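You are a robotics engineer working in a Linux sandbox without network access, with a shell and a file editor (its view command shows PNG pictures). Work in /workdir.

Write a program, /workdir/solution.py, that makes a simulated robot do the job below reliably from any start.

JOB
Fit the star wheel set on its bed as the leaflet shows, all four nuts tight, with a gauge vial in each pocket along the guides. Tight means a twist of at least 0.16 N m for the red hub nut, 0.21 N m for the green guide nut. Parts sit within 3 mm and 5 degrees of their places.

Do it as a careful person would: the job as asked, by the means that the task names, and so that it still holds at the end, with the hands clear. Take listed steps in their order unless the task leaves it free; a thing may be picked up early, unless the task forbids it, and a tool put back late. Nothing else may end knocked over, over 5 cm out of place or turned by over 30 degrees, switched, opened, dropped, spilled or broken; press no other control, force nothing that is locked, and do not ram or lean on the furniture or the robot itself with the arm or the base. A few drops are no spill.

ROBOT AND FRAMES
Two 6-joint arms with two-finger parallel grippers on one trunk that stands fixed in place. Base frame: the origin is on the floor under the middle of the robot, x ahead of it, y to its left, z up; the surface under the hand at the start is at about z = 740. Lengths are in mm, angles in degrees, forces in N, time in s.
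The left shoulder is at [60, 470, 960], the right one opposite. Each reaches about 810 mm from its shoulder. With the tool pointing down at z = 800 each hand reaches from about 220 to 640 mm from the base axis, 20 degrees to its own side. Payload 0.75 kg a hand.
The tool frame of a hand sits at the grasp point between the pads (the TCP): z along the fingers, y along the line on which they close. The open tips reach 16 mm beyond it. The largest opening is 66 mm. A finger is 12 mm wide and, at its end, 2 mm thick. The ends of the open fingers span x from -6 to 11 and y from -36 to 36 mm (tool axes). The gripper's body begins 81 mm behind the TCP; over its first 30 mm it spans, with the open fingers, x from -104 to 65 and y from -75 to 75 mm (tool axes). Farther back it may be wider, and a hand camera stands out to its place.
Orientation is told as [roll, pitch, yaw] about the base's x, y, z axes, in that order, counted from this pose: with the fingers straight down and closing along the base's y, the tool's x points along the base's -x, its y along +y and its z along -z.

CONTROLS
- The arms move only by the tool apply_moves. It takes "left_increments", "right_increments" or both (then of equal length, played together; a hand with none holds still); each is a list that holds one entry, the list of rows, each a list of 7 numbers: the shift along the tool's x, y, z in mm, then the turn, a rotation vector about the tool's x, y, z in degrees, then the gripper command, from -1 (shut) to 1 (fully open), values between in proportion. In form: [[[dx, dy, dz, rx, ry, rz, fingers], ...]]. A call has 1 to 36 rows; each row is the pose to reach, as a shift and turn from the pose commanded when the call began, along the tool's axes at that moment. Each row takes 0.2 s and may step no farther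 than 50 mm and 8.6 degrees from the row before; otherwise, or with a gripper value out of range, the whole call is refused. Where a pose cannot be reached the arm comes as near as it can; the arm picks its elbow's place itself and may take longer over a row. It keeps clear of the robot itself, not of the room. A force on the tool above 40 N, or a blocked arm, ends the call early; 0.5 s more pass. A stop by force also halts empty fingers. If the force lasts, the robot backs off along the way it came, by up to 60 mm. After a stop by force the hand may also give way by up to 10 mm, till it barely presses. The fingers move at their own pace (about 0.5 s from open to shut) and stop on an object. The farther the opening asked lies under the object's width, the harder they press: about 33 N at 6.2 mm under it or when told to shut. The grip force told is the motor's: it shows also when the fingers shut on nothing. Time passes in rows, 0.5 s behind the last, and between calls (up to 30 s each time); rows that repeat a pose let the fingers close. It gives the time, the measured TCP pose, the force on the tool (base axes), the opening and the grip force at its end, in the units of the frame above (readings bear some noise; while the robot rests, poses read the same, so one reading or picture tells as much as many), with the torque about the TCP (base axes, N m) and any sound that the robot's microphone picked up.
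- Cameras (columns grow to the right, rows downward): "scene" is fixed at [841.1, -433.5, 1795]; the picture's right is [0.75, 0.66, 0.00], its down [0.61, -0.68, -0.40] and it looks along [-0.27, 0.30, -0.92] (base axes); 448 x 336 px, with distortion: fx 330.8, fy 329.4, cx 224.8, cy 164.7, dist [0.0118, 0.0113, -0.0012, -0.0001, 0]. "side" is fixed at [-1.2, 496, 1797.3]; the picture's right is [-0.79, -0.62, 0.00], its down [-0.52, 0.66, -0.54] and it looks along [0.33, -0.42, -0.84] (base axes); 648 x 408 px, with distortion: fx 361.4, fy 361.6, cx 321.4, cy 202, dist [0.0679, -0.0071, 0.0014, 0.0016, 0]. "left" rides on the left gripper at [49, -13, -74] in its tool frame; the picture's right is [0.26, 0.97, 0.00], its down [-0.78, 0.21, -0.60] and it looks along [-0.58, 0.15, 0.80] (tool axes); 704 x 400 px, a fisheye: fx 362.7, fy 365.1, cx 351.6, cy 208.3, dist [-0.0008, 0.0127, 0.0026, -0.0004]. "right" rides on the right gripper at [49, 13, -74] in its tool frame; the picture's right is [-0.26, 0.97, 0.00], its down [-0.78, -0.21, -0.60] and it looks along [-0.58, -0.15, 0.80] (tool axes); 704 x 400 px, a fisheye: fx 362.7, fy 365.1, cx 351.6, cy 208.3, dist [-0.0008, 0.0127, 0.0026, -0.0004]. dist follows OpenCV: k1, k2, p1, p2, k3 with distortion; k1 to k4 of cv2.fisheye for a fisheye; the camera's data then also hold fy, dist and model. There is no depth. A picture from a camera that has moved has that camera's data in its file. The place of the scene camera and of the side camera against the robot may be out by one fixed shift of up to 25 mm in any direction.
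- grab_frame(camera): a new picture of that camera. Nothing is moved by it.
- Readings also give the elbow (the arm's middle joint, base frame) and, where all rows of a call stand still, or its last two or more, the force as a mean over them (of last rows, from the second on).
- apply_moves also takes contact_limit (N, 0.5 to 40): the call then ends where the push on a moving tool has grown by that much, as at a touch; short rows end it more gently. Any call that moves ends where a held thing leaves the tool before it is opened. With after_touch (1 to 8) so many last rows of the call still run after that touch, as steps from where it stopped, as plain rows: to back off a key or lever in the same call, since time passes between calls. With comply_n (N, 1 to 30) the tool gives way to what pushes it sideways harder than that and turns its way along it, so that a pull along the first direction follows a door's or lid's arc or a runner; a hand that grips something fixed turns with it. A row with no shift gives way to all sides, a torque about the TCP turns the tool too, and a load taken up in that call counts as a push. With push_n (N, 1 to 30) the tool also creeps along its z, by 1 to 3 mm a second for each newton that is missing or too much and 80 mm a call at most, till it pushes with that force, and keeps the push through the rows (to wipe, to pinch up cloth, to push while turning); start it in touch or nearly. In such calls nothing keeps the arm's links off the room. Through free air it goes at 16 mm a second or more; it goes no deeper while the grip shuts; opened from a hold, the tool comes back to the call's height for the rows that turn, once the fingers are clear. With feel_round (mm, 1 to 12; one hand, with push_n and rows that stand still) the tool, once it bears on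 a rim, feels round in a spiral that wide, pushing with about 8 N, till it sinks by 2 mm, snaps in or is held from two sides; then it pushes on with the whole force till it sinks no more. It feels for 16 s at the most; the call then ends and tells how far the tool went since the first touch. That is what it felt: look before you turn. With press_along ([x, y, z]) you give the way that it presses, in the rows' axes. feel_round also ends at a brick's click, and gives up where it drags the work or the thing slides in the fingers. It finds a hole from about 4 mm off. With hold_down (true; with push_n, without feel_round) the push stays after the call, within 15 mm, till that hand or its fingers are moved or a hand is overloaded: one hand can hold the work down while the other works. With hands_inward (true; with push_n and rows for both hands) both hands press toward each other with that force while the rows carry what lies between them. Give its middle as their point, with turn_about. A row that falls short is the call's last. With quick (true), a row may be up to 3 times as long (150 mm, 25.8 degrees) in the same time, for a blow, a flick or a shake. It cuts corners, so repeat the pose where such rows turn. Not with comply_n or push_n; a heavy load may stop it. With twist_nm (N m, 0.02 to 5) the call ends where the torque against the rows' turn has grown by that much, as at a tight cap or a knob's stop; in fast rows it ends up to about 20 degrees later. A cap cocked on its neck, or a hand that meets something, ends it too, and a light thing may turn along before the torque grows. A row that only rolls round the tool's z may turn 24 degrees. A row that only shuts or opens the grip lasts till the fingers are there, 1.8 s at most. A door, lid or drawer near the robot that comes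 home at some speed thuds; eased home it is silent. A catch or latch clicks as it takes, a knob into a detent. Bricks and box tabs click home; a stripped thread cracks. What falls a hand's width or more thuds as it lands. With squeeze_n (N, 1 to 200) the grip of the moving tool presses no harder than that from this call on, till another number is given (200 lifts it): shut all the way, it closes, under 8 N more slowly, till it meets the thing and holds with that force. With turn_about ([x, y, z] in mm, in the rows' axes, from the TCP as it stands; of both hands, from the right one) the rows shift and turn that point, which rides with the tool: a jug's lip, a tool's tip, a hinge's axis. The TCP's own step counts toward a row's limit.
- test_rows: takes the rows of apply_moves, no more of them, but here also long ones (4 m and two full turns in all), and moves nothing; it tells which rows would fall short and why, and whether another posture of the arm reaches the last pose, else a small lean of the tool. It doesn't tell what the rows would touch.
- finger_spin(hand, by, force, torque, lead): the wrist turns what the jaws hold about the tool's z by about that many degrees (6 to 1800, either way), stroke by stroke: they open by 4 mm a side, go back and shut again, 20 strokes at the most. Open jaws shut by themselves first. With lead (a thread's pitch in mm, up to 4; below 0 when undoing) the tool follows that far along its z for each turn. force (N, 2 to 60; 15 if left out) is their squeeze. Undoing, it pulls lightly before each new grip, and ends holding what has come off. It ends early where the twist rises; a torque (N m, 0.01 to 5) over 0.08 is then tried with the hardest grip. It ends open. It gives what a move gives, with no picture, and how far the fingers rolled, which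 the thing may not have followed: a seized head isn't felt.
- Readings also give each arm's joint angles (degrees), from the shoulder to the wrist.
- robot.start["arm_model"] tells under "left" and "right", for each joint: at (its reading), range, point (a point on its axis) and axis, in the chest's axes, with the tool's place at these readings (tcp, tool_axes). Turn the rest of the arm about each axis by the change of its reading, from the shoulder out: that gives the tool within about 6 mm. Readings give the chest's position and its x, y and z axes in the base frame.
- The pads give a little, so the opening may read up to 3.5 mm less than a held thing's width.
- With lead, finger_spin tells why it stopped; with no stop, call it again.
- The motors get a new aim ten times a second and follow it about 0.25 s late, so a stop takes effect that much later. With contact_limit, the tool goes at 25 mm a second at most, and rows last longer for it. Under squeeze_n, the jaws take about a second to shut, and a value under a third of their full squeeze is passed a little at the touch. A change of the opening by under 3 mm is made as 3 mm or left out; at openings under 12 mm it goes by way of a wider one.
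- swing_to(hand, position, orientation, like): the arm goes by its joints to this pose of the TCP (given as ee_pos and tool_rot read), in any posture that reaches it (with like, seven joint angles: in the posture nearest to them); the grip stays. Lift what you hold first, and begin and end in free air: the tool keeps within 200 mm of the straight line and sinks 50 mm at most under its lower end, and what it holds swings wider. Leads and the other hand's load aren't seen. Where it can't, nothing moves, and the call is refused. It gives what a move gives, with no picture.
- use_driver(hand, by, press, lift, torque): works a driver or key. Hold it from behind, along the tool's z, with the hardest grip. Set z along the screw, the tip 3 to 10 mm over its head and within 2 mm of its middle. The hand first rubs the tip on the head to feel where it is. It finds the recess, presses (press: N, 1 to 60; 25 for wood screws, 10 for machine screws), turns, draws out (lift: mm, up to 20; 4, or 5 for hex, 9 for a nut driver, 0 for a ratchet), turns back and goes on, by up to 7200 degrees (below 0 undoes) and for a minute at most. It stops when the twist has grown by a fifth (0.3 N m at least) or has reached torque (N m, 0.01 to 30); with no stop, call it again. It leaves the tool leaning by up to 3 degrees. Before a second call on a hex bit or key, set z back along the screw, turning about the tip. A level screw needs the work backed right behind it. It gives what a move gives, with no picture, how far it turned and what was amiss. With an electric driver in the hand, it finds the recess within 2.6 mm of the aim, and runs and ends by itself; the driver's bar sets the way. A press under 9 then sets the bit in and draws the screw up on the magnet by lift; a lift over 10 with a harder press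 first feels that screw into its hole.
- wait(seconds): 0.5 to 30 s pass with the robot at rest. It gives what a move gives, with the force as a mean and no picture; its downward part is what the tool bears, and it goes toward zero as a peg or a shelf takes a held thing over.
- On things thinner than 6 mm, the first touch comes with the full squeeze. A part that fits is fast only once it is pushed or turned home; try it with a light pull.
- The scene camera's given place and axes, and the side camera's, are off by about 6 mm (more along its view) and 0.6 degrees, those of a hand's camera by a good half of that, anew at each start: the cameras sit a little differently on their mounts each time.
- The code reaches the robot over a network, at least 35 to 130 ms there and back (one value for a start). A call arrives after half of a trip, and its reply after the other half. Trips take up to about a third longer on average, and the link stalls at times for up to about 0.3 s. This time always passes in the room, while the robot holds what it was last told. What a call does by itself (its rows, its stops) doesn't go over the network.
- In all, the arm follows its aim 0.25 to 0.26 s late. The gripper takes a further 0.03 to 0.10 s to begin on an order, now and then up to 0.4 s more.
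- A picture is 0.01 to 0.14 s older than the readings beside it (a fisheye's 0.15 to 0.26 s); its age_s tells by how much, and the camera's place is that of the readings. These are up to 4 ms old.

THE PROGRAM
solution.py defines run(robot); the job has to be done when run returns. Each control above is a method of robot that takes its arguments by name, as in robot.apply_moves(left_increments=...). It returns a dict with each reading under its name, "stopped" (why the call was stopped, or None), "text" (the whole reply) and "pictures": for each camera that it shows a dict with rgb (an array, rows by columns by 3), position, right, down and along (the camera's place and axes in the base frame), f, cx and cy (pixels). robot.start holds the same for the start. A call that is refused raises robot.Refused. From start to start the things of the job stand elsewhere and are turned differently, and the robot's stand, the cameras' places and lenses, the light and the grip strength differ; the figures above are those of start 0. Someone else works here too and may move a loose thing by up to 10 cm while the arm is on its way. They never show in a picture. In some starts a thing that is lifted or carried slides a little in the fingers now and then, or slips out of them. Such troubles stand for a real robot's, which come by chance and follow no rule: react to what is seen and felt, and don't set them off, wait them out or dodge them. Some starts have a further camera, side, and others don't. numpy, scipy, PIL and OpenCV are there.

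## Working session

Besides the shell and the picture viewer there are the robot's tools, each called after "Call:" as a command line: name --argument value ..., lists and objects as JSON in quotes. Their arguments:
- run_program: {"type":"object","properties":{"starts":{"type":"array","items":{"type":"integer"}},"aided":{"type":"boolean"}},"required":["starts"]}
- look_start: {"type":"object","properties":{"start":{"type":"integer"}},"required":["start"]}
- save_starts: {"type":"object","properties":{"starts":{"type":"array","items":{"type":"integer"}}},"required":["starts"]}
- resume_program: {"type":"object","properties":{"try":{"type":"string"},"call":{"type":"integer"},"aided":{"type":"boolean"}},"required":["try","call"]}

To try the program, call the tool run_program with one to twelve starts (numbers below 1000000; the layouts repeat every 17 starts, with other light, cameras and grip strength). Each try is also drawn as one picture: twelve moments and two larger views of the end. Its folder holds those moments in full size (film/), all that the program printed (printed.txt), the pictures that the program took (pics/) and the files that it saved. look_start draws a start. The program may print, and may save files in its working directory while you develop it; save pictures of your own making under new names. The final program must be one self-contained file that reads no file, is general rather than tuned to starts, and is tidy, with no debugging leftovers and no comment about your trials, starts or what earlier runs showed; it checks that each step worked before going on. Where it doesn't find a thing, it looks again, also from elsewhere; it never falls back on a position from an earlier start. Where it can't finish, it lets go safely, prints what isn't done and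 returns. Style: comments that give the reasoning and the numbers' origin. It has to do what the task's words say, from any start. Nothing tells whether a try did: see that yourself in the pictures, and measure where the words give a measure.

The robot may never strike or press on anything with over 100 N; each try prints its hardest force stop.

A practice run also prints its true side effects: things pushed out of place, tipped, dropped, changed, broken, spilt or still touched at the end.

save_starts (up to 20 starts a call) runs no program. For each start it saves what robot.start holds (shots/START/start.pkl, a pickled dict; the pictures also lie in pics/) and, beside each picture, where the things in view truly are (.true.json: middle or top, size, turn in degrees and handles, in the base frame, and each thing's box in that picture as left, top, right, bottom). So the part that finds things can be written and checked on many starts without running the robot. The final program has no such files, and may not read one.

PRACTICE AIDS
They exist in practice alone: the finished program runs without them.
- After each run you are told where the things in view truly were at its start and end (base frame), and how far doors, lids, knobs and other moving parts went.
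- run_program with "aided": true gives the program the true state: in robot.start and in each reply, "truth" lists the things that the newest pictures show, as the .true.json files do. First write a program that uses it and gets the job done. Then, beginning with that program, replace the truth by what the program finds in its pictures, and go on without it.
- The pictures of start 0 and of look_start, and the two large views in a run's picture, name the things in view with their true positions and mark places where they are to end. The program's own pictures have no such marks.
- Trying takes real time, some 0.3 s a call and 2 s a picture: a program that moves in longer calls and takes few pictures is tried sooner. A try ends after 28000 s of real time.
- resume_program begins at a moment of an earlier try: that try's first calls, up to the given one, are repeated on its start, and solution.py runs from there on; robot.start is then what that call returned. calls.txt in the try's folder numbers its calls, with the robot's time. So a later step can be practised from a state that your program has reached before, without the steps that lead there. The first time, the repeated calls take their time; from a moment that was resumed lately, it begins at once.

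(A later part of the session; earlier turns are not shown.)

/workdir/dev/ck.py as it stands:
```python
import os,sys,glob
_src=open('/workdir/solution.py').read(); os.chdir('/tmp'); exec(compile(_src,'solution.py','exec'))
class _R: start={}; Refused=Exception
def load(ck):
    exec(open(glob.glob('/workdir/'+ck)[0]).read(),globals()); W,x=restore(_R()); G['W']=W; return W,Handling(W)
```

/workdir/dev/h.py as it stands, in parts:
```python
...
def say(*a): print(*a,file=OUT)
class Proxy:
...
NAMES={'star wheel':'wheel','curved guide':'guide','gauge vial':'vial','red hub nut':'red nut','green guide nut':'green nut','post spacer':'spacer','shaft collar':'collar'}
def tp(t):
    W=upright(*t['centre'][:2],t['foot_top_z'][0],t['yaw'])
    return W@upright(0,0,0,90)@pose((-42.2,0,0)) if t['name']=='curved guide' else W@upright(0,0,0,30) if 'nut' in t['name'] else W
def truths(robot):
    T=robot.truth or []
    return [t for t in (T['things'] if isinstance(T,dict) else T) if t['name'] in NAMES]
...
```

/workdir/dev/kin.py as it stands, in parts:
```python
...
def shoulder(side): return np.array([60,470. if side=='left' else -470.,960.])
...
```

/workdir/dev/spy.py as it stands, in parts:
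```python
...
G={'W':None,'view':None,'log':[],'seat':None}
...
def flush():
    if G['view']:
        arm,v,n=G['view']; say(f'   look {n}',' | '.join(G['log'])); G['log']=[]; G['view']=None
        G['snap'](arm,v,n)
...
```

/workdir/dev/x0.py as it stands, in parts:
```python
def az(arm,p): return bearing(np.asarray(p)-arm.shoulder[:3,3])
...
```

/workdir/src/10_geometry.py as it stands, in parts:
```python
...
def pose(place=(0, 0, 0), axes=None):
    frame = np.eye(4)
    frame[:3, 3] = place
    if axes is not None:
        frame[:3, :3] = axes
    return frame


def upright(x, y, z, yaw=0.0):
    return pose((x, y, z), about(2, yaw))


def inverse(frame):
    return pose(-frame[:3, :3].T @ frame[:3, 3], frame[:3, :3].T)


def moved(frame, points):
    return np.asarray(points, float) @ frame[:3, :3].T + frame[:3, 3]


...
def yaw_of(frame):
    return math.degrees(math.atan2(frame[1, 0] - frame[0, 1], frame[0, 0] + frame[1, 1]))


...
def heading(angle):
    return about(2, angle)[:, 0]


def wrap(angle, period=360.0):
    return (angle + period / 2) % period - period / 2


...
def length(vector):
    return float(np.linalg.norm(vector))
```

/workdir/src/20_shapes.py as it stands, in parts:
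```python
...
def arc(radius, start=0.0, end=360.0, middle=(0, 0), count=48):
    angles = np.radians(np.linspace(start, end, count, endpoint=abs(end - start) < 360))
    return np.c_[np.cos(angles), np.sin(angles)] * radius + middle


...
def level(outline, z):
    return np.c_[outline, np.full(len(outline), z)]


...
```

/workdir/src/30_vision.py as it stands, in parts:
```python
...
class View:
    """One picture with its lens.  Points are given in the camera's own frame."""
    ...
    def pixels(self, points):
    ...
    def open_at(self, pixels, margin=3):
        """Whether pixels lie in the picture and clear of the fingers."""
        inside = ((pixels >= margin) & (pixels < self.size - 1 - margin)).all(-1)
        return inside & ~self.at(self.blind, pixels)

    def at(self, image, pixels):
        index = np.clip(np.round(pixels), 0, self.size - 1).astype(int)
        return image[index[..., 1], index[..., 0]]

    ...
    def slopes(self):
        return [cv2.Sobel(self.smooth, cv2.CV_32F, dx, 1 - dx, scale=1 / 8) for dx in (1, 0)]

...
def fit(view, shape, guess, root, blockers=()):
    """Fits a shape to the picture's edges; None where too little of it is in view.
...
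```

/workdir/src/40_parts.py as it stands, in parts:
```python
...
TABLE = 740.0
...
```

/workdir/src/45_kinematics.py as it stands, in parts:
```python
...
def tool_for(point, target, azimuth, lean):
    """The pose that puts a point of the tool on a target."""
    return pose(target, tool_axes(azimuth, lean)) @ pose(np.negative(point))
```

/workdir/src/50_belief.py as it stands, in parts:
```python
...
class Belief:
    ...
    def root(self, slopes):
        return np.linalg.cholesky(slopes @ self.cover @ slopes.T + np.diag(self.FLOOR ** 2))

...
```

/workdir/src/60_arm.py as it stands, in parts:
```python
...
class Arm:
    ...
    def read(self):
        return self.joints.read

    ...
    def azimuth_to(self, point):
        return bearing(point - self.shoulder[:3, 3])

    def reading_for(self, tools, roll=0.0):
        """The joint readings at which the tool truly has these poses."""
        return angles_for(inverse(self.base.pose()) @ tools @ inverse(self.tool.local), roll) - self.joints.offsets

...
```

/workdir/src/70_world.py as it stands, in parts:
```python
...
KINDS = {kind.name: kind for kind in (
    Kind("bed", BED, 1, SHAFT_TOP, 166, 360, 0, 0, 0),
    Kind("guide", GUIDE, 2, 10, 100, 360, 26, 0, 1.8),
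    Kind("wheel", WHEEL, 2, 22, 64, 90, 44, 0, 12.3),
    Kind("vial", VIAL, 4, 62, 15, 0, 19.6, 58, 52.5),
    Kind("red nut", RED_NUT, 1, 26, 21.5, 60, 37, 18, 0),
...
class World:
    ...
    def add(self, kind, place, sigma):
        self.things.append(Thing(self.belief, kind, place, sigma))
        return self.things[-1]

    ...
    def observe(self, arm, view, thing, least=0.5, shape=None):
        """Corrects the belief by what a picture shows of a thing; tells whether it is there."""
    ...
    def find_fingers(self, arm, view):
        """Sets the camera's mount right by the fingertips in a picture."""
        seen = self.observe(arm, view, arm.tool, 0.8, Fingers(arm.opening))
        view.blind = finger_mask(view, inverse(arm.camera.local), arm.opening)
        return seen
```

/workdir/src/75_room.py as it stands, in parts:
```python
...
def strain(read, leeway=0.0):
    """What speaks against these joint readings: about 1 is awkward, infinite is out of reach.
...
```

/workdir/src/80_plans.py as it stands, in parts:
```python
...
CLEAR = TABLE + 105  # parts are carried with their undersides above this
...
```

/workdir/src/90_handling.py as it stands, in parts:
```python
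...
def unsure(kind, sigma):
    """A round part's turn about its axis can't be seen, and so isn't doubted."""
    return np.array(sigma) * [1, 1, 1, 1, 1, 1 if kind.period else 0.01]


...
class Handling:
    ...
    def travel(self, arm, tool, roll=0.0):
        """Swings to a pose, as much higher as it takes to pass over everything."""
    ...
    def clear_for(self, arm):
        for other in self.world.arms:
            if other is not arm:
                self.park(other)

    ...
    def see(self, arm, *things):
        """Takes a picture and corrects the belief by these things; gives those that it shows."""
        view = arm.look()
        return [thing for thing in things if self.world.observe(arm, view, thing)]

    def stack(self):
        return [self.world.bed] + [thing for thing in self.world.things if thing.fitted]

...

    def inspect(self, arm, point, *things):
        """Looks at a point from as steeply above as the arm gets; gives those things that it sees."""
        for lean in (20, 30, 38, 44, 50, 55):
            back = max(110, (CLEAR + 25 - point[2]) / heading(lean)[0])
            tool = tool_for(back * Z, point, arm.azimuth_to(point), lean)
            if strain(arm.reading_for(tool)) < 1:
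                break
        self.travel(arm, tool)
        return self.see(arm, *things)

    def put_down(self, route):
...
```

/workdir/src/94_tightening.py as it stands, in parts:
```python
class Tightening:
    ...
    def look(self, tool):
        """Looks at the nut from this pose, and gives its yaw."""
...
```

View /tmp/a.png

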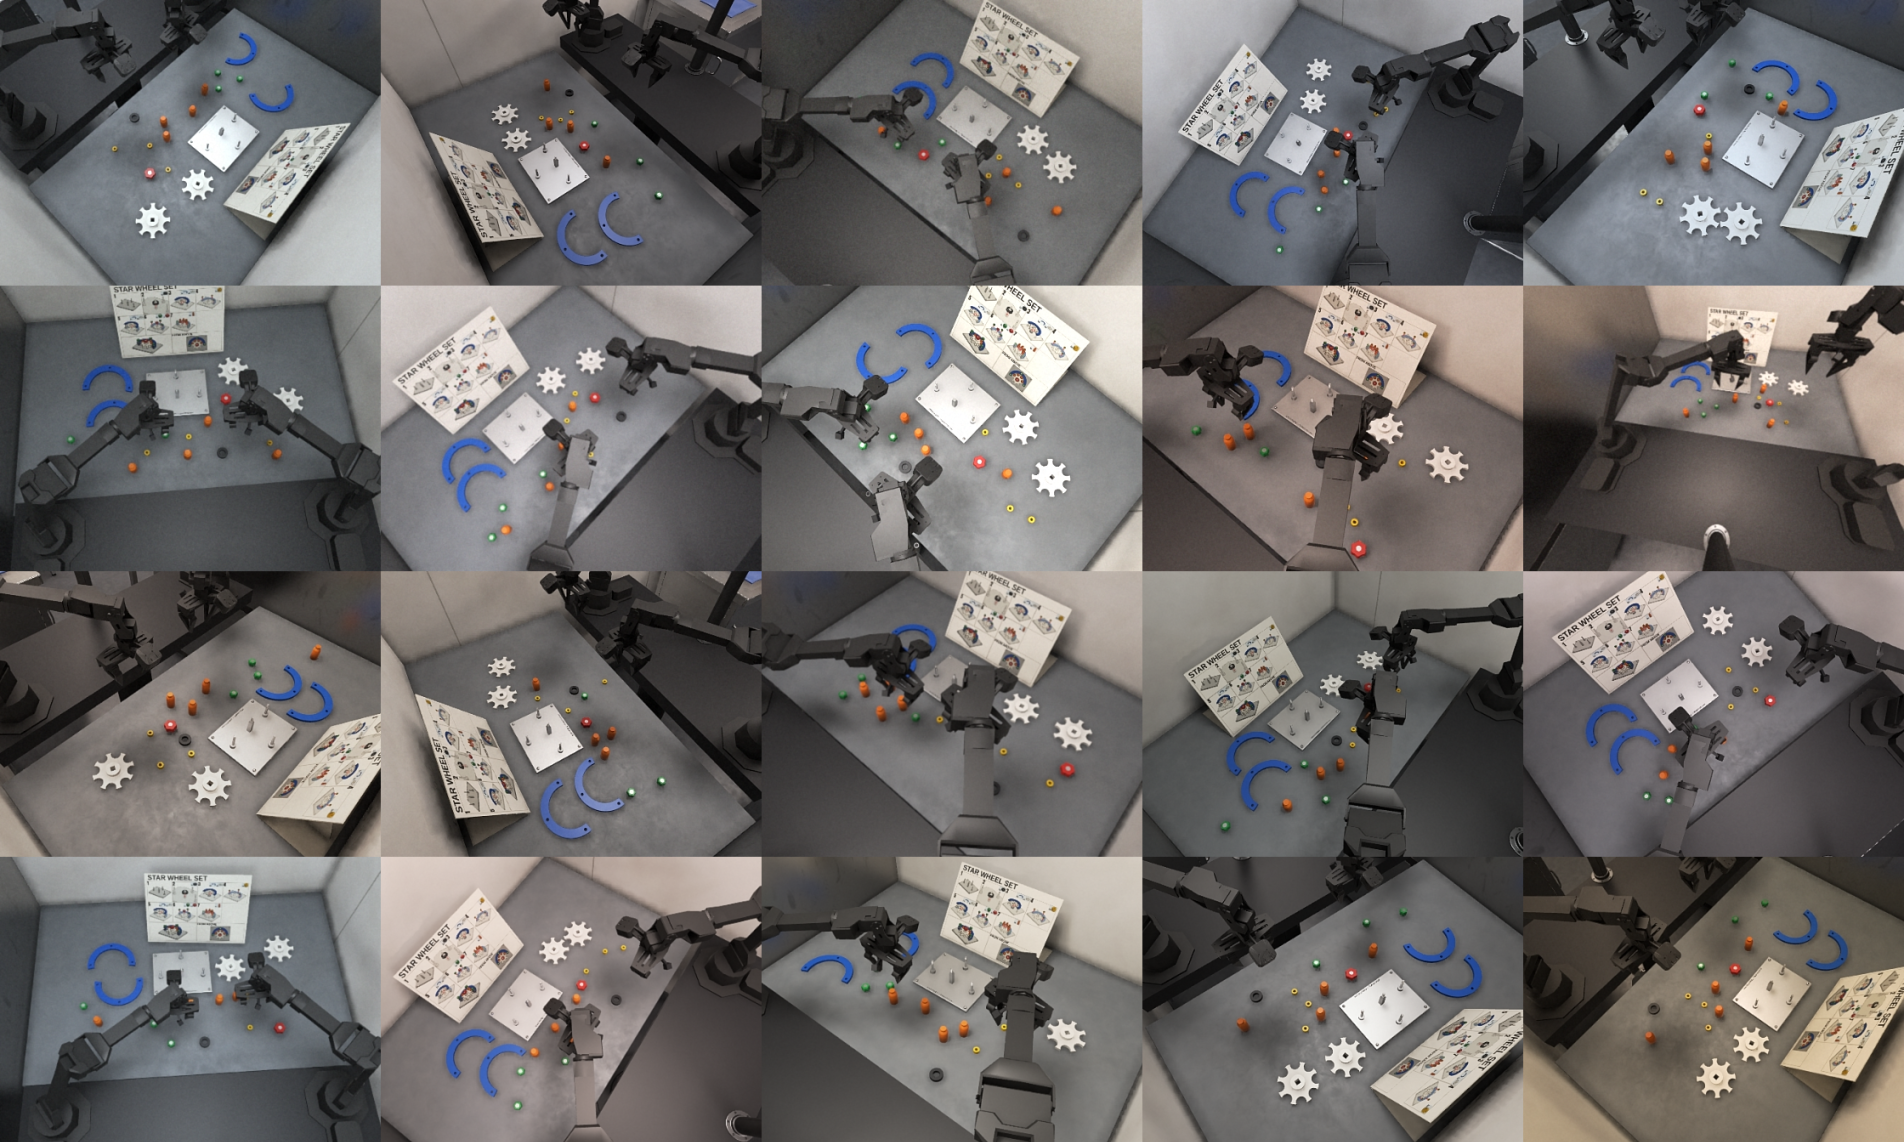

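```bash
cd /workdir && mkdir -p old/src_036 && cp src/*.py old/src_036/ && cat tools/build.py && python - <<'E'
import re
def sub(f,a,b,n=1):
    s=open(f).read(); assert s.count(a)>=1,(f,a); open(f,'w').write(s.replace(a,b) if n==0 else s.replace(a,b,n))
# look_at
sub('src/90_handling.py','''    def inspect(self, arm, point, *things):
        """Looks at a point from as steeply above as the arm gets; gives those things that it sees."""
        for lean in (20, 30, 38, 44, 50, 55):
            back = max(110, (CLEAR + 25 - point[2]) / heading(lean)[0])
            tool = tool_for(back * Z, point, arm.azimuth_to(point), lean)
            if strain(arm.reading_for(tool)) < 1:
                break
        self.travel(arm, tool)
        return self.see(arm, *things)
''','''    def face(self, arm, point, distance=110.0, lean=20, swivel=0.0):
        """Points the camera at a point, leaning no more than it takes to get there."""
        for lean in range(lean, 58, 6):
            away = max(distance, (CLEAR + 25 - point[2]) / heading(lean)[0])
            # This far ahead of the fingers' line lies the middle of what they leave of the picture.
            tool = tool_for((33 - 0.3 * away, 0, away), point, arm.azimuth_to(point) + swivel, lean)
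            if strain(arm.reading_for(tool)) < 1:
                break
        self.clear_for(arm)
        self.travel(arm, tool)
''')
E
cat > dev/y6.py <<'E'
@guarded
def run(robot):
    P=Proxy(robot); W=G['W']=World(P); H=Handling(W); log=[]
    hub=564.5 if max(t['centre'][0] for t in truths(P) if 'guide'==NAMES[t['name']])<678 else 614.5
    W.bed=W.add(KINDS['bed'],upright(hub,30,752,0),(20,20,.5,.05,.05,5))
    T={tuple(t['centre']):t for t in truths(P)}
    def keep(tag,arm,v):
        T.update({tuple(t['centre']):t for t in truths(P)})
        pic=dict(v.picture); pic['rgb']=cv2.imencode('.png',pic['rgb'])[1]
        log.append((tag,arm.side,pic,np.packbits(v.blind),arm.camera.pose(),W.bed.pose(),W.belief.root(W.belief.slopes(arm.camera,W.bed))))
    for arm in W.arms: say('fingers',W.find_fingers(arm,View(robot.start['pictures'][arm.side])))
    for arm in W.arms:
        H.face(arm,np.array([600,0,TABLE]),300,0); v=arm.look(); keep('bed',arm,v); W.observe(arm,v,W.bed)
        c=W.bed.pose()[:3,3]
        for da,lean,d in ((0,35,170),(-25,40,150),(25,30,150),(0,45,120)):
            H.travel(arm,tool_for((10,0,d),c+(-20,0,20),az(arm,c)+da,lean)); H.see(arm,W.bed)
        flush(); say(arm.joints.offsets,'bed',W.bed.pose()[:3,3],yaw_of(W.bed.pose()),hub)
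        for a,rs in ((-50,(690,560,430,300)),(-12,(300,430,560,690))):
            for r in rs:
                p=arm.shoulder[:3,3]+r*heading(a*arm.sign); p[2]=TABLE
                H.face(arm,p,230,0); keep('survey',arm,arm.look())
    flush(); pickle.dump((log,list(T.values()),hub),open('survey.pkl','wb'))
E
python tools/build.py dev/h.py dev/x0.py dev/spy.py dev/y6.py
```

```text
import sys,glob
# build.py [dev files...]: src/*.py followed by the given files -> solution.py
open('/workdir/solution.py','w').write(''.join(open(f).read() for f in sorted(glob.glob('/workdir/src/[0-9]*.py'))+sys.argv[1:]))
```

Call:
run_program --starts '[2,5,8,9,12,100]' --aided true

```text
start 2: the program ran to its end; ended at 82 s after 80 calls; force stops 0; side effects: none; picture: runs/037_start2/film.png
truly, at the start (base frame, mm): shaft collar middle [372.0, -394.0, 746.0], turned 147.0 degrees; star wheel middle [702.0, -208.0, 751.0], turned -75.0 degrees; curved guide middle [572.0, 274.0, 745.0], turned -92.0 degrees; star wheel middle [672.0, -354.0, 751.0], turned -141.0 degrees; curved guide middle [725.0, 305.0, 745.0], turned -89.0 degrees; post spacer middle [560.0, -148.0, 746.0], turned -178.0 degrees; post spacer middle [474.0, -159.0, 746.0], turned 88.0 degrees; post spacer middle [514.0, -270.0, 746.0], turned 13.0 degrees; gauge vial middle [520.0, -207.0, 771.0], turned -124.0 degrees; gauge vial middle [353.0, 273.0, 771.0], turned 54.0 degrees; gauge vial middle [387.0, -216.0, 771.0], turned -93.0 degrees; gauge vial middle [516.0, -435.0, 771.0], turned 109.0 degrees; red hub nut middle [382.0, 88.0, 753.0], turned -94.0 degrees; green guide nut middle [405.0, 445.0, 753.0], turned -54.0 degrees; green guide nut middle [468.0, 64.0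, 753.0], turned -7.0 degrees; green guide nut middle [349.0, 193.0, 753.0], turned -72.0 degrees
truly, at the end (base frame, mm): shaft collar middle [372.0, -394.0, 746.0], turned 147.0 degrees; star wheel middle [702.0, -208.0, 751.0], turned -75.0 degrees; curved guide middle [572.0, 274.0, 745.0], turned -92.0 degrees; star wheel middle [672.0, -354.0, 751.0], turned -141.0 degrees; curved guide middle [725.0, 305.0, 745.0], turned -89.0 degrees; post spacer middle [560.0, -148.0, 746.0], turned -178.0 degrees; post spacer middle [474.0, -159.0, 746.0], turned 88.0 degrees; post spacer middle [514.0, -270.0, 746.0], turned 13.0 degrees; gauge vial middle [520.0, -207.0, 771.0], turned -124.0 degrees; gauge vial middle [353.0, 273.0, 771.0], turned 54.0 degrees; gauge vial middle [387.0, -216.0, 771.0], turned -93.0 degrees; gauge vial middle [516.0, -435.0, 771.0], turned 109.0 degrees; red hub nut middle [382.0, 88.0, 753.0], turned -94.0 degrees; green guide nut middle [405.0, 445.0, 753.0], turned -54.0 degrees; green guide nut middle [468.0, 64.0, 753.0], turned -7.0 degrees; green guide nut middle [349.0, 193.0, 753.0], turned -72.0 degrees

start 5: the program ran to its end; ended at 78 s after 80 calls; force stops 0; side effects: none; picture: runs/037_start5/film.png
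truly, at the start (base frame, mm): shaft collar middle [321.0, -123.0, 746.0], turned 65.0 degrees; star wheel middle [663.0, -204.0, 751.0], turned -75.0 degrees; curved guide middle [515.0, 285.0, 745.0], turned -96.0 degrees; star wheel middle [510.0, -403.0, 751.0], turned 102.0 degrees; curved guide middle [672.0, 301.0, 745.0], turned -97.0 degrees; post spacer middle [345.0, 160.0, 746.0], turned -115.0 degrees; post spacer middle [395.0, -2.0, 746.0], turned 138.0 degrees; post spacer middle [346.0, -307.0, 746.0], turned 121.0 degrees; gauge vial middle [444.0, -79.0, 771.0], turned -114.0 degrees; gauge vial middle [285.0, 214.0, 771.0], turned -58.0 degrees; gauge vial middle [320.0, 8.0, 771.0], turned 119.0 degrees; gauge vial middle [292.0, -322.0, 771.0], turned -107.0 degrees; red hub nut middle [537.0, -160.0, 753.0], turned 15.0 degrees; green guide nut middle [408.0, 87.0, 753.0], turned 110.0 degrees; green guide nut middle [417.0, 445.0, 753.0], turned -92.0 degrees; green guide nut middle [455.0, 145.0, 753.0], turned 57.0 degrees
truly, at the end (base frame, mm): shaft collar middle [321.0, -123.0, 746.0], turned 65.0 degrees; star wheel middle [663.0, -204.0, 751.0], turned -75.0 degrees; curved guide middle [515.0, 285.0, 745.0], turned -96.0 degrees; star wheel middle [510.0, -403.0, 751.0], turned 102.0 degrees; curved guide middle [672.0, 301.0, 745.0], turned -97.0 degrees; post spacer middle [345.0, 160.0, 746.0], turned -115.0 degrees; post spacer middle [395.0, -2.0, 746.0], turned 138.0 degrees; post spacer middle [346.0, -307.0, 746.0], turned 121.0 degrees; gauge vial middle [444.0, -79.0, 771.0], turned -114.0 degrees; gauge vial middle [285.0, 214.0, 771.0], turned -58.0 degrees; gauge vial middle [320.0, 8.0, 771.0], turned 119.0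 degrees; gauge vial middle [292.0, -322.0, 771.0], turned -107.0 degrees; red hub nut middle [537.0, -160.0, 753.0], turned 15.0 degrees; green guide nut middle [408.0, 87.0, 753.0], turned 110.0 degrees; green guide nut middle [417.0, 445.0, 753.0], turned -92.0 degrees; green guide nut middle [455.0, 145.0, 753.0], turned 57.0 degrees

start 8: the program ran to its end; ended at 79 s after 80 calls; force stops 0; side effects: none; picture: runs/037_start8/film.png
truly, at the start (base frame, mm): shaft collar middle [487.0, -115.0, 746.0], turned -147.0 degrees; star wheel middle [708.0, -193.0, 751.0], turned -79.0 degrees; curved guide middle [514.0, 280.0, 745.0], turned -96.0 degrees; star wheel middle [718.0, -418.0, 751.0], turned -104.0 degrees; curved guide middle [682.0, 293.0, 745.0], turned -88.0 degrees; post spacer middle [395.0, -309.0, 746.0], turned 157.0 degrees; post spacer middle [636.0, -309.0, 746.0], turned -123.0 degrees; post spacer middle [416.0, -264.0, 746.0], turned 9.0 degrees; gauge vial middle [350.0, 146.0, 771.0], turned -66.0 degrees; gauge vial middle [361.0, -173.0, 771.0], turned -160.0 degrees; gauge vial middle [415.0, 128.0, 771.0], turned -60.0 degrees; gauge vial middle [563.0, -230.0, 771.0], turned 8.0 degrees; red hub nut middle [340.0, -364.0, 753.0], turned -178.0 degrees; green guide nut middle [523.0, 500.0, 753.0], turned -34.0 degrees; green guide nut middle [398.0, 43.0, 753.0], turned -121.0 degrees; green guide nut middle [317.0, 271.0, 753.0], turned 131.0 degrees
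truly, at the end (base frame, mm): shaft collar middle [487.0, -115.0, 746.0], turned -147.0 degrees; star wheel middle [708.0, -193.0, 751.0], turned -79.0 degrees; curved guide middle [514.0, 280.0, 745.0], turned -96.0 degrees; star wheel middle [718.0, -418.0, 751.0], turned -104.0 degrees; curved guide middle [682.0, 293.0, 745.0], turned -88.0 degrees; post spacer middle [395.0, -309.0, 746.0], turned 157.0 degrees; post spacer middle [636.0, -309.0, 746.0], turned -123.0 degrees; post spacer middle [416.0, -264.0, 746.0], turned 9.0 degrees; gauge vial middle [350.0, 146.0, 771.0], turned -66.0 degrees; gauge vial middle [361.0, -173.0, 771.0], turned -160.0 degrees; gauge vial middle [415.0, 128.0, 771.0], turned -60.0 degrees; gauge vial middle [563.0, -230.0, 771.0], turned 8.0 degrees; red hub nut middle [340.0, -364.0, 753.0], turned -178.0 degrees; green guide nut middle [523.0, 500.0, 753.0], turned -34.0 degrees; green guide nut middle [398.0, 43.0, 753.0], turned -121.0 degrees; green guide nut middle [317.0, 271.0, 753.0], turned 131.0 degrees

start 9: the program ran to its end; ended at 83 s after 80 calls; force stops 0; side effects: none; picture: runs/037_start9/film.png
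truly, at the start (base frame, mm): shaft collar middle [451.0, -139.0, 746.0], turned 90.0 degrees; star wheel middle [686.0, -202.0, 751.0], turned -77.0 degrees; curved guide middle [568.0, 315.0, 745.0], turned -92.0 degrees; star wheel middle [633.0, -384.0, 751.0], turned 155.0 degrees; curved guide middle [714.0, 288.0, 745.0], turned -87.0 degrees; post spacer middle [512.0, -145.0, 746.0], turned 150.0 degrees; post spacer middle [361.0, -297.0, 746.0], turned -31.0 degrees; post spacer middle [487.0, -265.0, 746.0], turned -116.0 degrees; gauge vial middle [318.0, 255.0, 771.0], turned -126.0 degrees; gauge vial middle [567.0, -164.0, 771.0], turned 177.0 degrees; gauge vial middle [467.0, -3.0, 771.0], turned -28.0 degrees; gauge vial middle [324.0, -206.0, 771.0], turned 92.0 degrees; red hub nut middle [476.0, -206.0, 753.0], turned -22.0 degrees; green guide nut middle [399.0, 98.0, 753.0], turned 41.0 degrees; green guide nut middle [330.0, 159.0, 753.0], turned -63.0 degrees; green guide nut middle [423.0, 199.0, 753.0], turned 62.0 degrees
truly, at the end (base frame, mm): shaft collar middle [451.0, -139.0, 746.0], turned 90.0 degrees; star wheel middle [686.0, -202.0, 751.0], turned -77.0 degrees; curved guide middle [568.0, 315.0, 745.0], turned -92.0 degrees; star wheel middle [633.0, -384.0, 751.0], turned 155.0 degrees; curved guide middle [714.0, 288.0, 745.0], turned -87.0 degrees; post spacer middle [512.0, -145.0, 746.0], turned 150.0 degrees; post spacer middle [361.0, -297.0, 746.0], turned -31.0 degrees; post spacer middle [487.0, -265.0, 746.0], turned -116.0 degrees; gauge vial middle [318.0, 255.0, 771.0], turned -126.0 degrees; gauge vial middle [567.0, -164.0, 771.0], turned 177.0 degrees; gauge vial middle [467.0, -3.0, 771.0], turned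 -28.0 degrees; gauge vial middle [324.0, -206.0, 771.0], turned 92.0 degrees; red hub nut middle [476.0, -206.0, 753.0], turned -22.0 degrees; green guide nut middle [399.0, 98.0, 753.0], turned 41.0 degrees; green guide nut middle [330.0, 159.0, 753.0], turned -63.0 degrees; green guide nut middle [423.0, 199.0, 753.0], turned 62.0 degrees

start 12: the program ran to its end; ended at 78 s after 80 calls; force stops 0; side effects: none; picture: runs/037_start12/film.png
truly, at the start (base frame, mm): shaft collar middle [397.0, -308.0, 746.0], turned 38.0 degrees; star wheel middle [697.0, -207.0, 751.0], turned -83.0 degrees; curved guide middle [586.0, 295.0, 745.0], turned -90.0 degrees; star wheel middle [722.0, -396.0, 751.0], turned 2.0 degrees; curved guide middle [728.0, 319.0, 745.0], turned -90.0 degrees; post spacer middle [476.0, -22.0, 746.0], turned -148.0 degrees; post spacer middle [520.0, -430.0, 746.0], turned -166.0 degrees; post spacer middle [517.0, -260.0, 746.0], turned 122.0 degrees; gauge vial middle [388.0, 257.0, 771.0], turned 62.0 degrees; gauge vial middle [355.0, 135.0, 771.0], turned -115.0 degrees; gauge vial middle [467.0, 207.0, 771.0], turned -93.0 degrees; gauge vial middle [432.0, 112.0, 771.0], turned 28.0 degrees; red hub nut middle [589.0, -448.0, 753.0], turned 12.0 degrees; green guide nut middle [424.0, 317.0, 753.0], turned -146.0 degrees; green guide nut middle [426.0, 43.0, 753.0], turned 147.0 degrees; green guide nut middle [327.0, 307.0, 753.0], turned 150.0 degrees
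truly, at the end (base frame, mm): shaft collar middle [397.0, -308.0, 746.0], turned 38.0 degrees; star wheel middle [697.0, -207.0, 751.0], turned -83.0 degrees; curved guide middle [586.0, 295.0, 745.0], turned -90.0 degrees; star wheel middle [722.0, -396.0, 751.0], turned 2.0 degrees; curved guide middle [728.0, 319.0, 745.0], turned -90.0 degrees; post spacer middle [476.0, -22.0, 746.0], turned -148.0 degrees; post spacer middle [520.0, -430.0, 746.0], turned -166.0 degrees; post spacer middle [517.0, -260.0, 746.0], turned 122.0 degrees; gauge vial middle [388.0, 257.0, 771.0], turned 62.0 degrees; gauge vial middle [355.0, 135.0, 771.0], turned -115.0 degrees; gauge vial middle [467.0, 207.0, 771.0], turned -93.0 degrees; gauge vial middle [432.0, 112.0, 771.0], turned 28.0 degrees; red hub nut middle [589.0, -448.0, 753.0], turned 12.0 degrees; green guide nut middle [424.0, 317.0, 753.0], turned -146.0 degrees; green guide nut middle [426.0, 43.0, 753.0], turned 147.0 degrees; green guide nut middle [327.0, 307.0, 753.0], turned 150.0 degrees

start 100: the program ran to its end; ended at 83 s after 80 calls; force stops 0; side effects: none; picture: runs/037_start100/film.png
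truly, at the start (base frame, mm): shaft collar middle [323.0, -42.0, 746.0], turned -135.0 degrees; star wheel middle [642.0, -176.0, 751.0], turned -58.0 degrees; curved guide middle [558.0, 291.0, 745.0], turned 92.0 degrees; star wheel middle [722.0, -395.0, 751.0], turned -92.0 degrees; curved guide middle [733.0, 325.0, 745.0], turned -89.0 degrees; post spacer middle [506.0, -277.0, 746.0], turned -152.0 degrees; post spacer middle [371.0, -226.0, 746.0], turned 115.0 degrees; post spacer middle [508.0, -234.0, 746.0], turned 54.0 degrees; gauge vial middle [427.0, 369.0, 771.0], turned 65.0 degrees; gauge vial middle [490.0, -113.0, 771.0], turned -103.0 degrees; gauge vial middle [486.0, -5.0, 771.0], turned 136.0 degrees; gauge vial middle [503.0, -184.0, 771.0], turned 31.0 degrees; red hub nut middle [358.0, -340.0, 753.0], turned 114.0 degrees; green guide nut middle [322.0, 88.0, 753.0], turned 141.0 degrees; green guide nut middle [407.0, 151.0, 753.0], turned 147.0 degrees; green guide nut middle [500.0, 431.0, 753.0], turned 67.0 degrees
truly, at the end (base frame, mm): shaft collar middle [323.0, -42.0, 746.0], turned -135.0 degrees; star wheel middle [642.0, -176.0, 751.0], turned -58.0 degrees; curved guide middle [558.0, 291.0, 745.0], turned 92.0 degrees; star wheel middle [722.0, -395.0, 751.0], turned -92.0 degrees; curved guide middle [733.0, 325.0, 745.0], turned -89.0 degrees; post spacer middle [506.0, -277.0, 746.0], turned -152.0 degrees; post spacer middle [371.0, -226.0, 746.0], turned 115.0 degrees; post spacer middle [508.0, -234.0, 746.0], turned 54.0 degrees; gauge vial middle [427.0, 369.0, 771.0], turned 65.0 degrees; gauge vial middle [490.0, -113.0, 771.0], turned -103.0 degrees; gauge vial middle [486.0, -5.0, 771.0], turned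 136.0 degrees; gauge vial middle [503.0, -184.0, 771.0], turned 31.0 degrees; red hub nut middle [358.0, -340.0, 753.0], turned 114.0 degrees; green guide nut middle [322.0, 88.0, 753.0], turned 141.0 degrees; green guide nut middle [407.0, 151.0, 753.0], turned 147.0 degrees; green guide nut middle [500.0, 431.0, 753.0], turned 67.0 degrees
```

```bash
cd /workdir; grep -h " bed \[" runs/037_*/out.txt | cut -c1-150; grep -h "Traceback\|fingers" runs/037_*/out.txt | grep -v "^   look" | sort | uniq -c; python - <<'E'
import pickle,cv2,numpy as np
log,T,hub=pickle.load(open('runs/037_start8/survey.pkl','rb'))
ims=[cv2.imdecode(l[2]['rgb'],1)[::-1,::-1,::-1] for l in log]
cv2.imwrite('/tmp/a.png',cv2.resize(np.vstack([np.hstack(ims[i:i+3]) for i in range(0,18,3)]),None,fx=.62,fy=.62,interpolation=cv2.INTER_AREA))
E
```

```text
[-0.24  0.05 -0.49  2.1   0.93 -0.44] bed [616.46  35.45 752.1 ] 0.34875621861978867 614.5
[ 0.82  0.08  0.08 -2.7  -0.16 -1.67] bed [614.11  30.21 752.09] 0.04482648906028996 614.5
[-0.36  0.14 -0.35  3.52  0.81 -0.27] bed [617.51  38.04 752.09] 0.29770485259477436 614.5
[-0.52 -0.09 -0.31  2.59 -0.23  1.31] bed [615.29  35.28 752.09] 0.12444678079322981 614.5
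[-0.17 -0.01 -0.18  2.84  1.89  3.88] bed [613.45  37.59 752.04] 0.6348833460328273 614.5
[-0.01 -0.06 -0.57  0.58  1.81  2.69] bed [609.31  32.72 752.06] 0.023372627290818643 614.5
[ 0.48  0.05 -0.02 -0.64  1.76  3.44] bed [560.65  30.36 752.01] 0.23822292371738743 564.5
[ 0.82  0.09 -0.13 -2.06 -0.63 -0.28] bed [563.02  31.84 752.02] 0.47964116900666526 564.5
[ 0.    0.12 -0.05  1.05  1.42  0.12] bed [612.    32.87 752.05] 0.0437784106761234 614.5
[ 0.72  0.1   0.16 -2.83  1.16  0.3 ] bed [610.62  28.67 752.04] -0.09734327986932315 614.5
[-0.1   0.14 -0.17  1.23  1.82  2.43] bed [611.3   33.1  752.04] 0.23244333494119884 614.5
[-0.48 -0.04  0.03  2.76 -0.61 -0.94] bed [612.53  35.69 752.02] 0.4141161844924476 614.5
     12 fingers True
```

View /tmp/a.png

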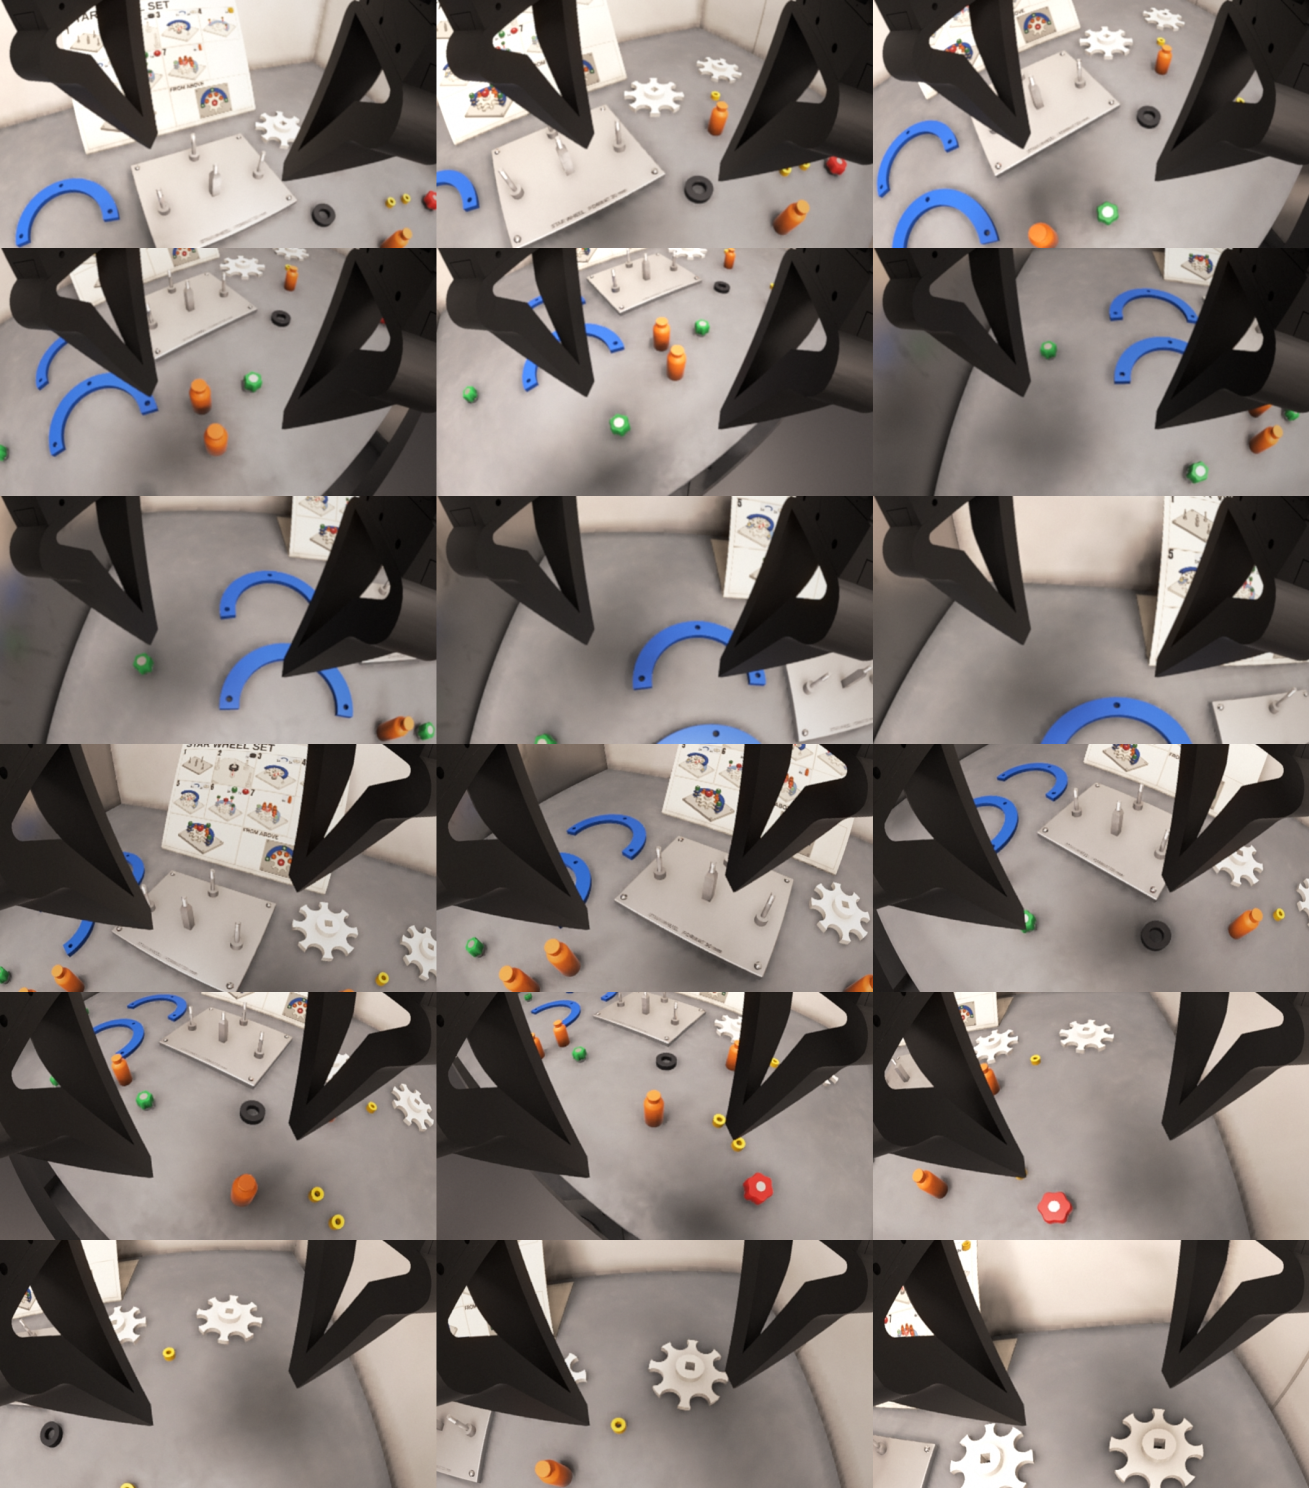

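```bash
cd /workdir && cat > dev/f0.py <<'E'
exec(open('/workdir/dev/ck.py').read())
def survey(path):
    log,T,hub=pickle.load(open(path,'rb')); out=[]
    for tag,side,pic,blind,cam,bed,root in log:
        pic=dict(pic); pic['rgb']=cv2.imdecode(pic['rgb'],1); v=View(pic); v.blind=np.unpackbits(blind).reshape(v.blind.shape)>0
        out.append((tag,side,v,cam,bed,root))
    return out,T,hub
E
cat > dev/f1.py <<'E'
exec(open('/workdir/dev/f0.py').read())
import collections
S=collections.defaultdict(list)
for path in sorted(glob.glob('/workdir/runs/037_*/survey.pkl')):
    views,T,hub=survey(path)
    for tag,side,v,cam,bed,root in views:
        if tag!='survey': continue
        back=inverse(cam)
        g=np.stack(np.meshgrid(np.arange(270,780,8.),np.arange(-560,560,8.),[740.]),-1).reshape(-1,3); px=v.pixels(moved(back,g)); ok=v.open_at(px)
        grey=np.median(v.at(v.smooth,px[ok]),0); bal=v.smooth/grey
        hsv=cv2.cvtColor(bal.astype(np.float32),cv2.COLOR_RGB2HSV)
        S['table'].append(v.at(hsv,px[ok])[::20])
        for t in T:
            k=KINDS[NAMES[t['name']]]; P=tp(t)
            if length(P[:3,3]-cam[:3,3])>480: continue
            f=fit(v,k.shape,back@P,np.diag(unsure(k,(5,5,2,.3,.3,2))))
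            if not f or f.support.mean()<.6: continue
            r={'guide':87,'wheel':33,'vial':7,'red nut':14,'green nut':10,'spacer':7.3,'collar':16}[k.name]; h={'vial':35,'wheel':10}.get(k.name,k.height-2)
            pts=level(arc(r,-70,70,count=8) if k.name=='guide' else arc(r,count=8),h); px=v.pixels(moved(f.pose,pts)); ok=v.open_at(px)
            if ok.any(): S[k.name].append(v.at(hsv,px[ok]))
for k,a in S.items():
    a=np.vstack(a); a[:,0]=wrap(a[:,0]-120)+120
    print(f'{k:10s}',len(a),*[np.percentile(a[:,i],[1,10,50,90,99]) for i in range(3)])
E
python dev/f1.py
```

```text
table      16503 [-11.78  36.84  77.76 216.44 261.6 ] [0.   0.01 0.02 0.13 0.78] [0.58 0.82 1.02 1.35 1.68]
wheel      322 [ 33.25  38.39  72.19 194.33 231.71] [0.01 0.02 0.05 0.08 0.11] [1.21 1.42 1.62 1.79 2.01]
guide      405 [213.48 215.55 217.74 219.14 220.13] [0.52 0.66 0.71 0.76 0.78] [0.9  1.3  1.42 1.51 1.58]
spacer     563 [42.18 49.89 53.57 58.44 60.57] [0.59 0.64 0.73 0.81 0.84] [1.3  1.41 1.55 1.8  1.98]
vial       835 [20.75 21.84 25.39 31.17 36.68] [0.56 0.71 0.82 0.85 0.89] [0.98 1.19 1.4  1.63 1.82]
collar     180 [-53.24 -20.47  37.79 274.02 299.08] [0.   0.01 0.02 0.04 0.06] [0.32 0.39 0.44 0.55 0.64]
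green nut  633 [122.56 127.2  130.48 132.58 133.74] [0.27 0.42 0.58 0.65 0.67] [0.76 0.97 1.21 1.42 1.56]
red nut    158 [2.02 2.42 3.19 3.91 5.75] [0.49 0.65 0.73 0.76 0.76] [1.27 1.31 1.49 1.64 1.75]
```

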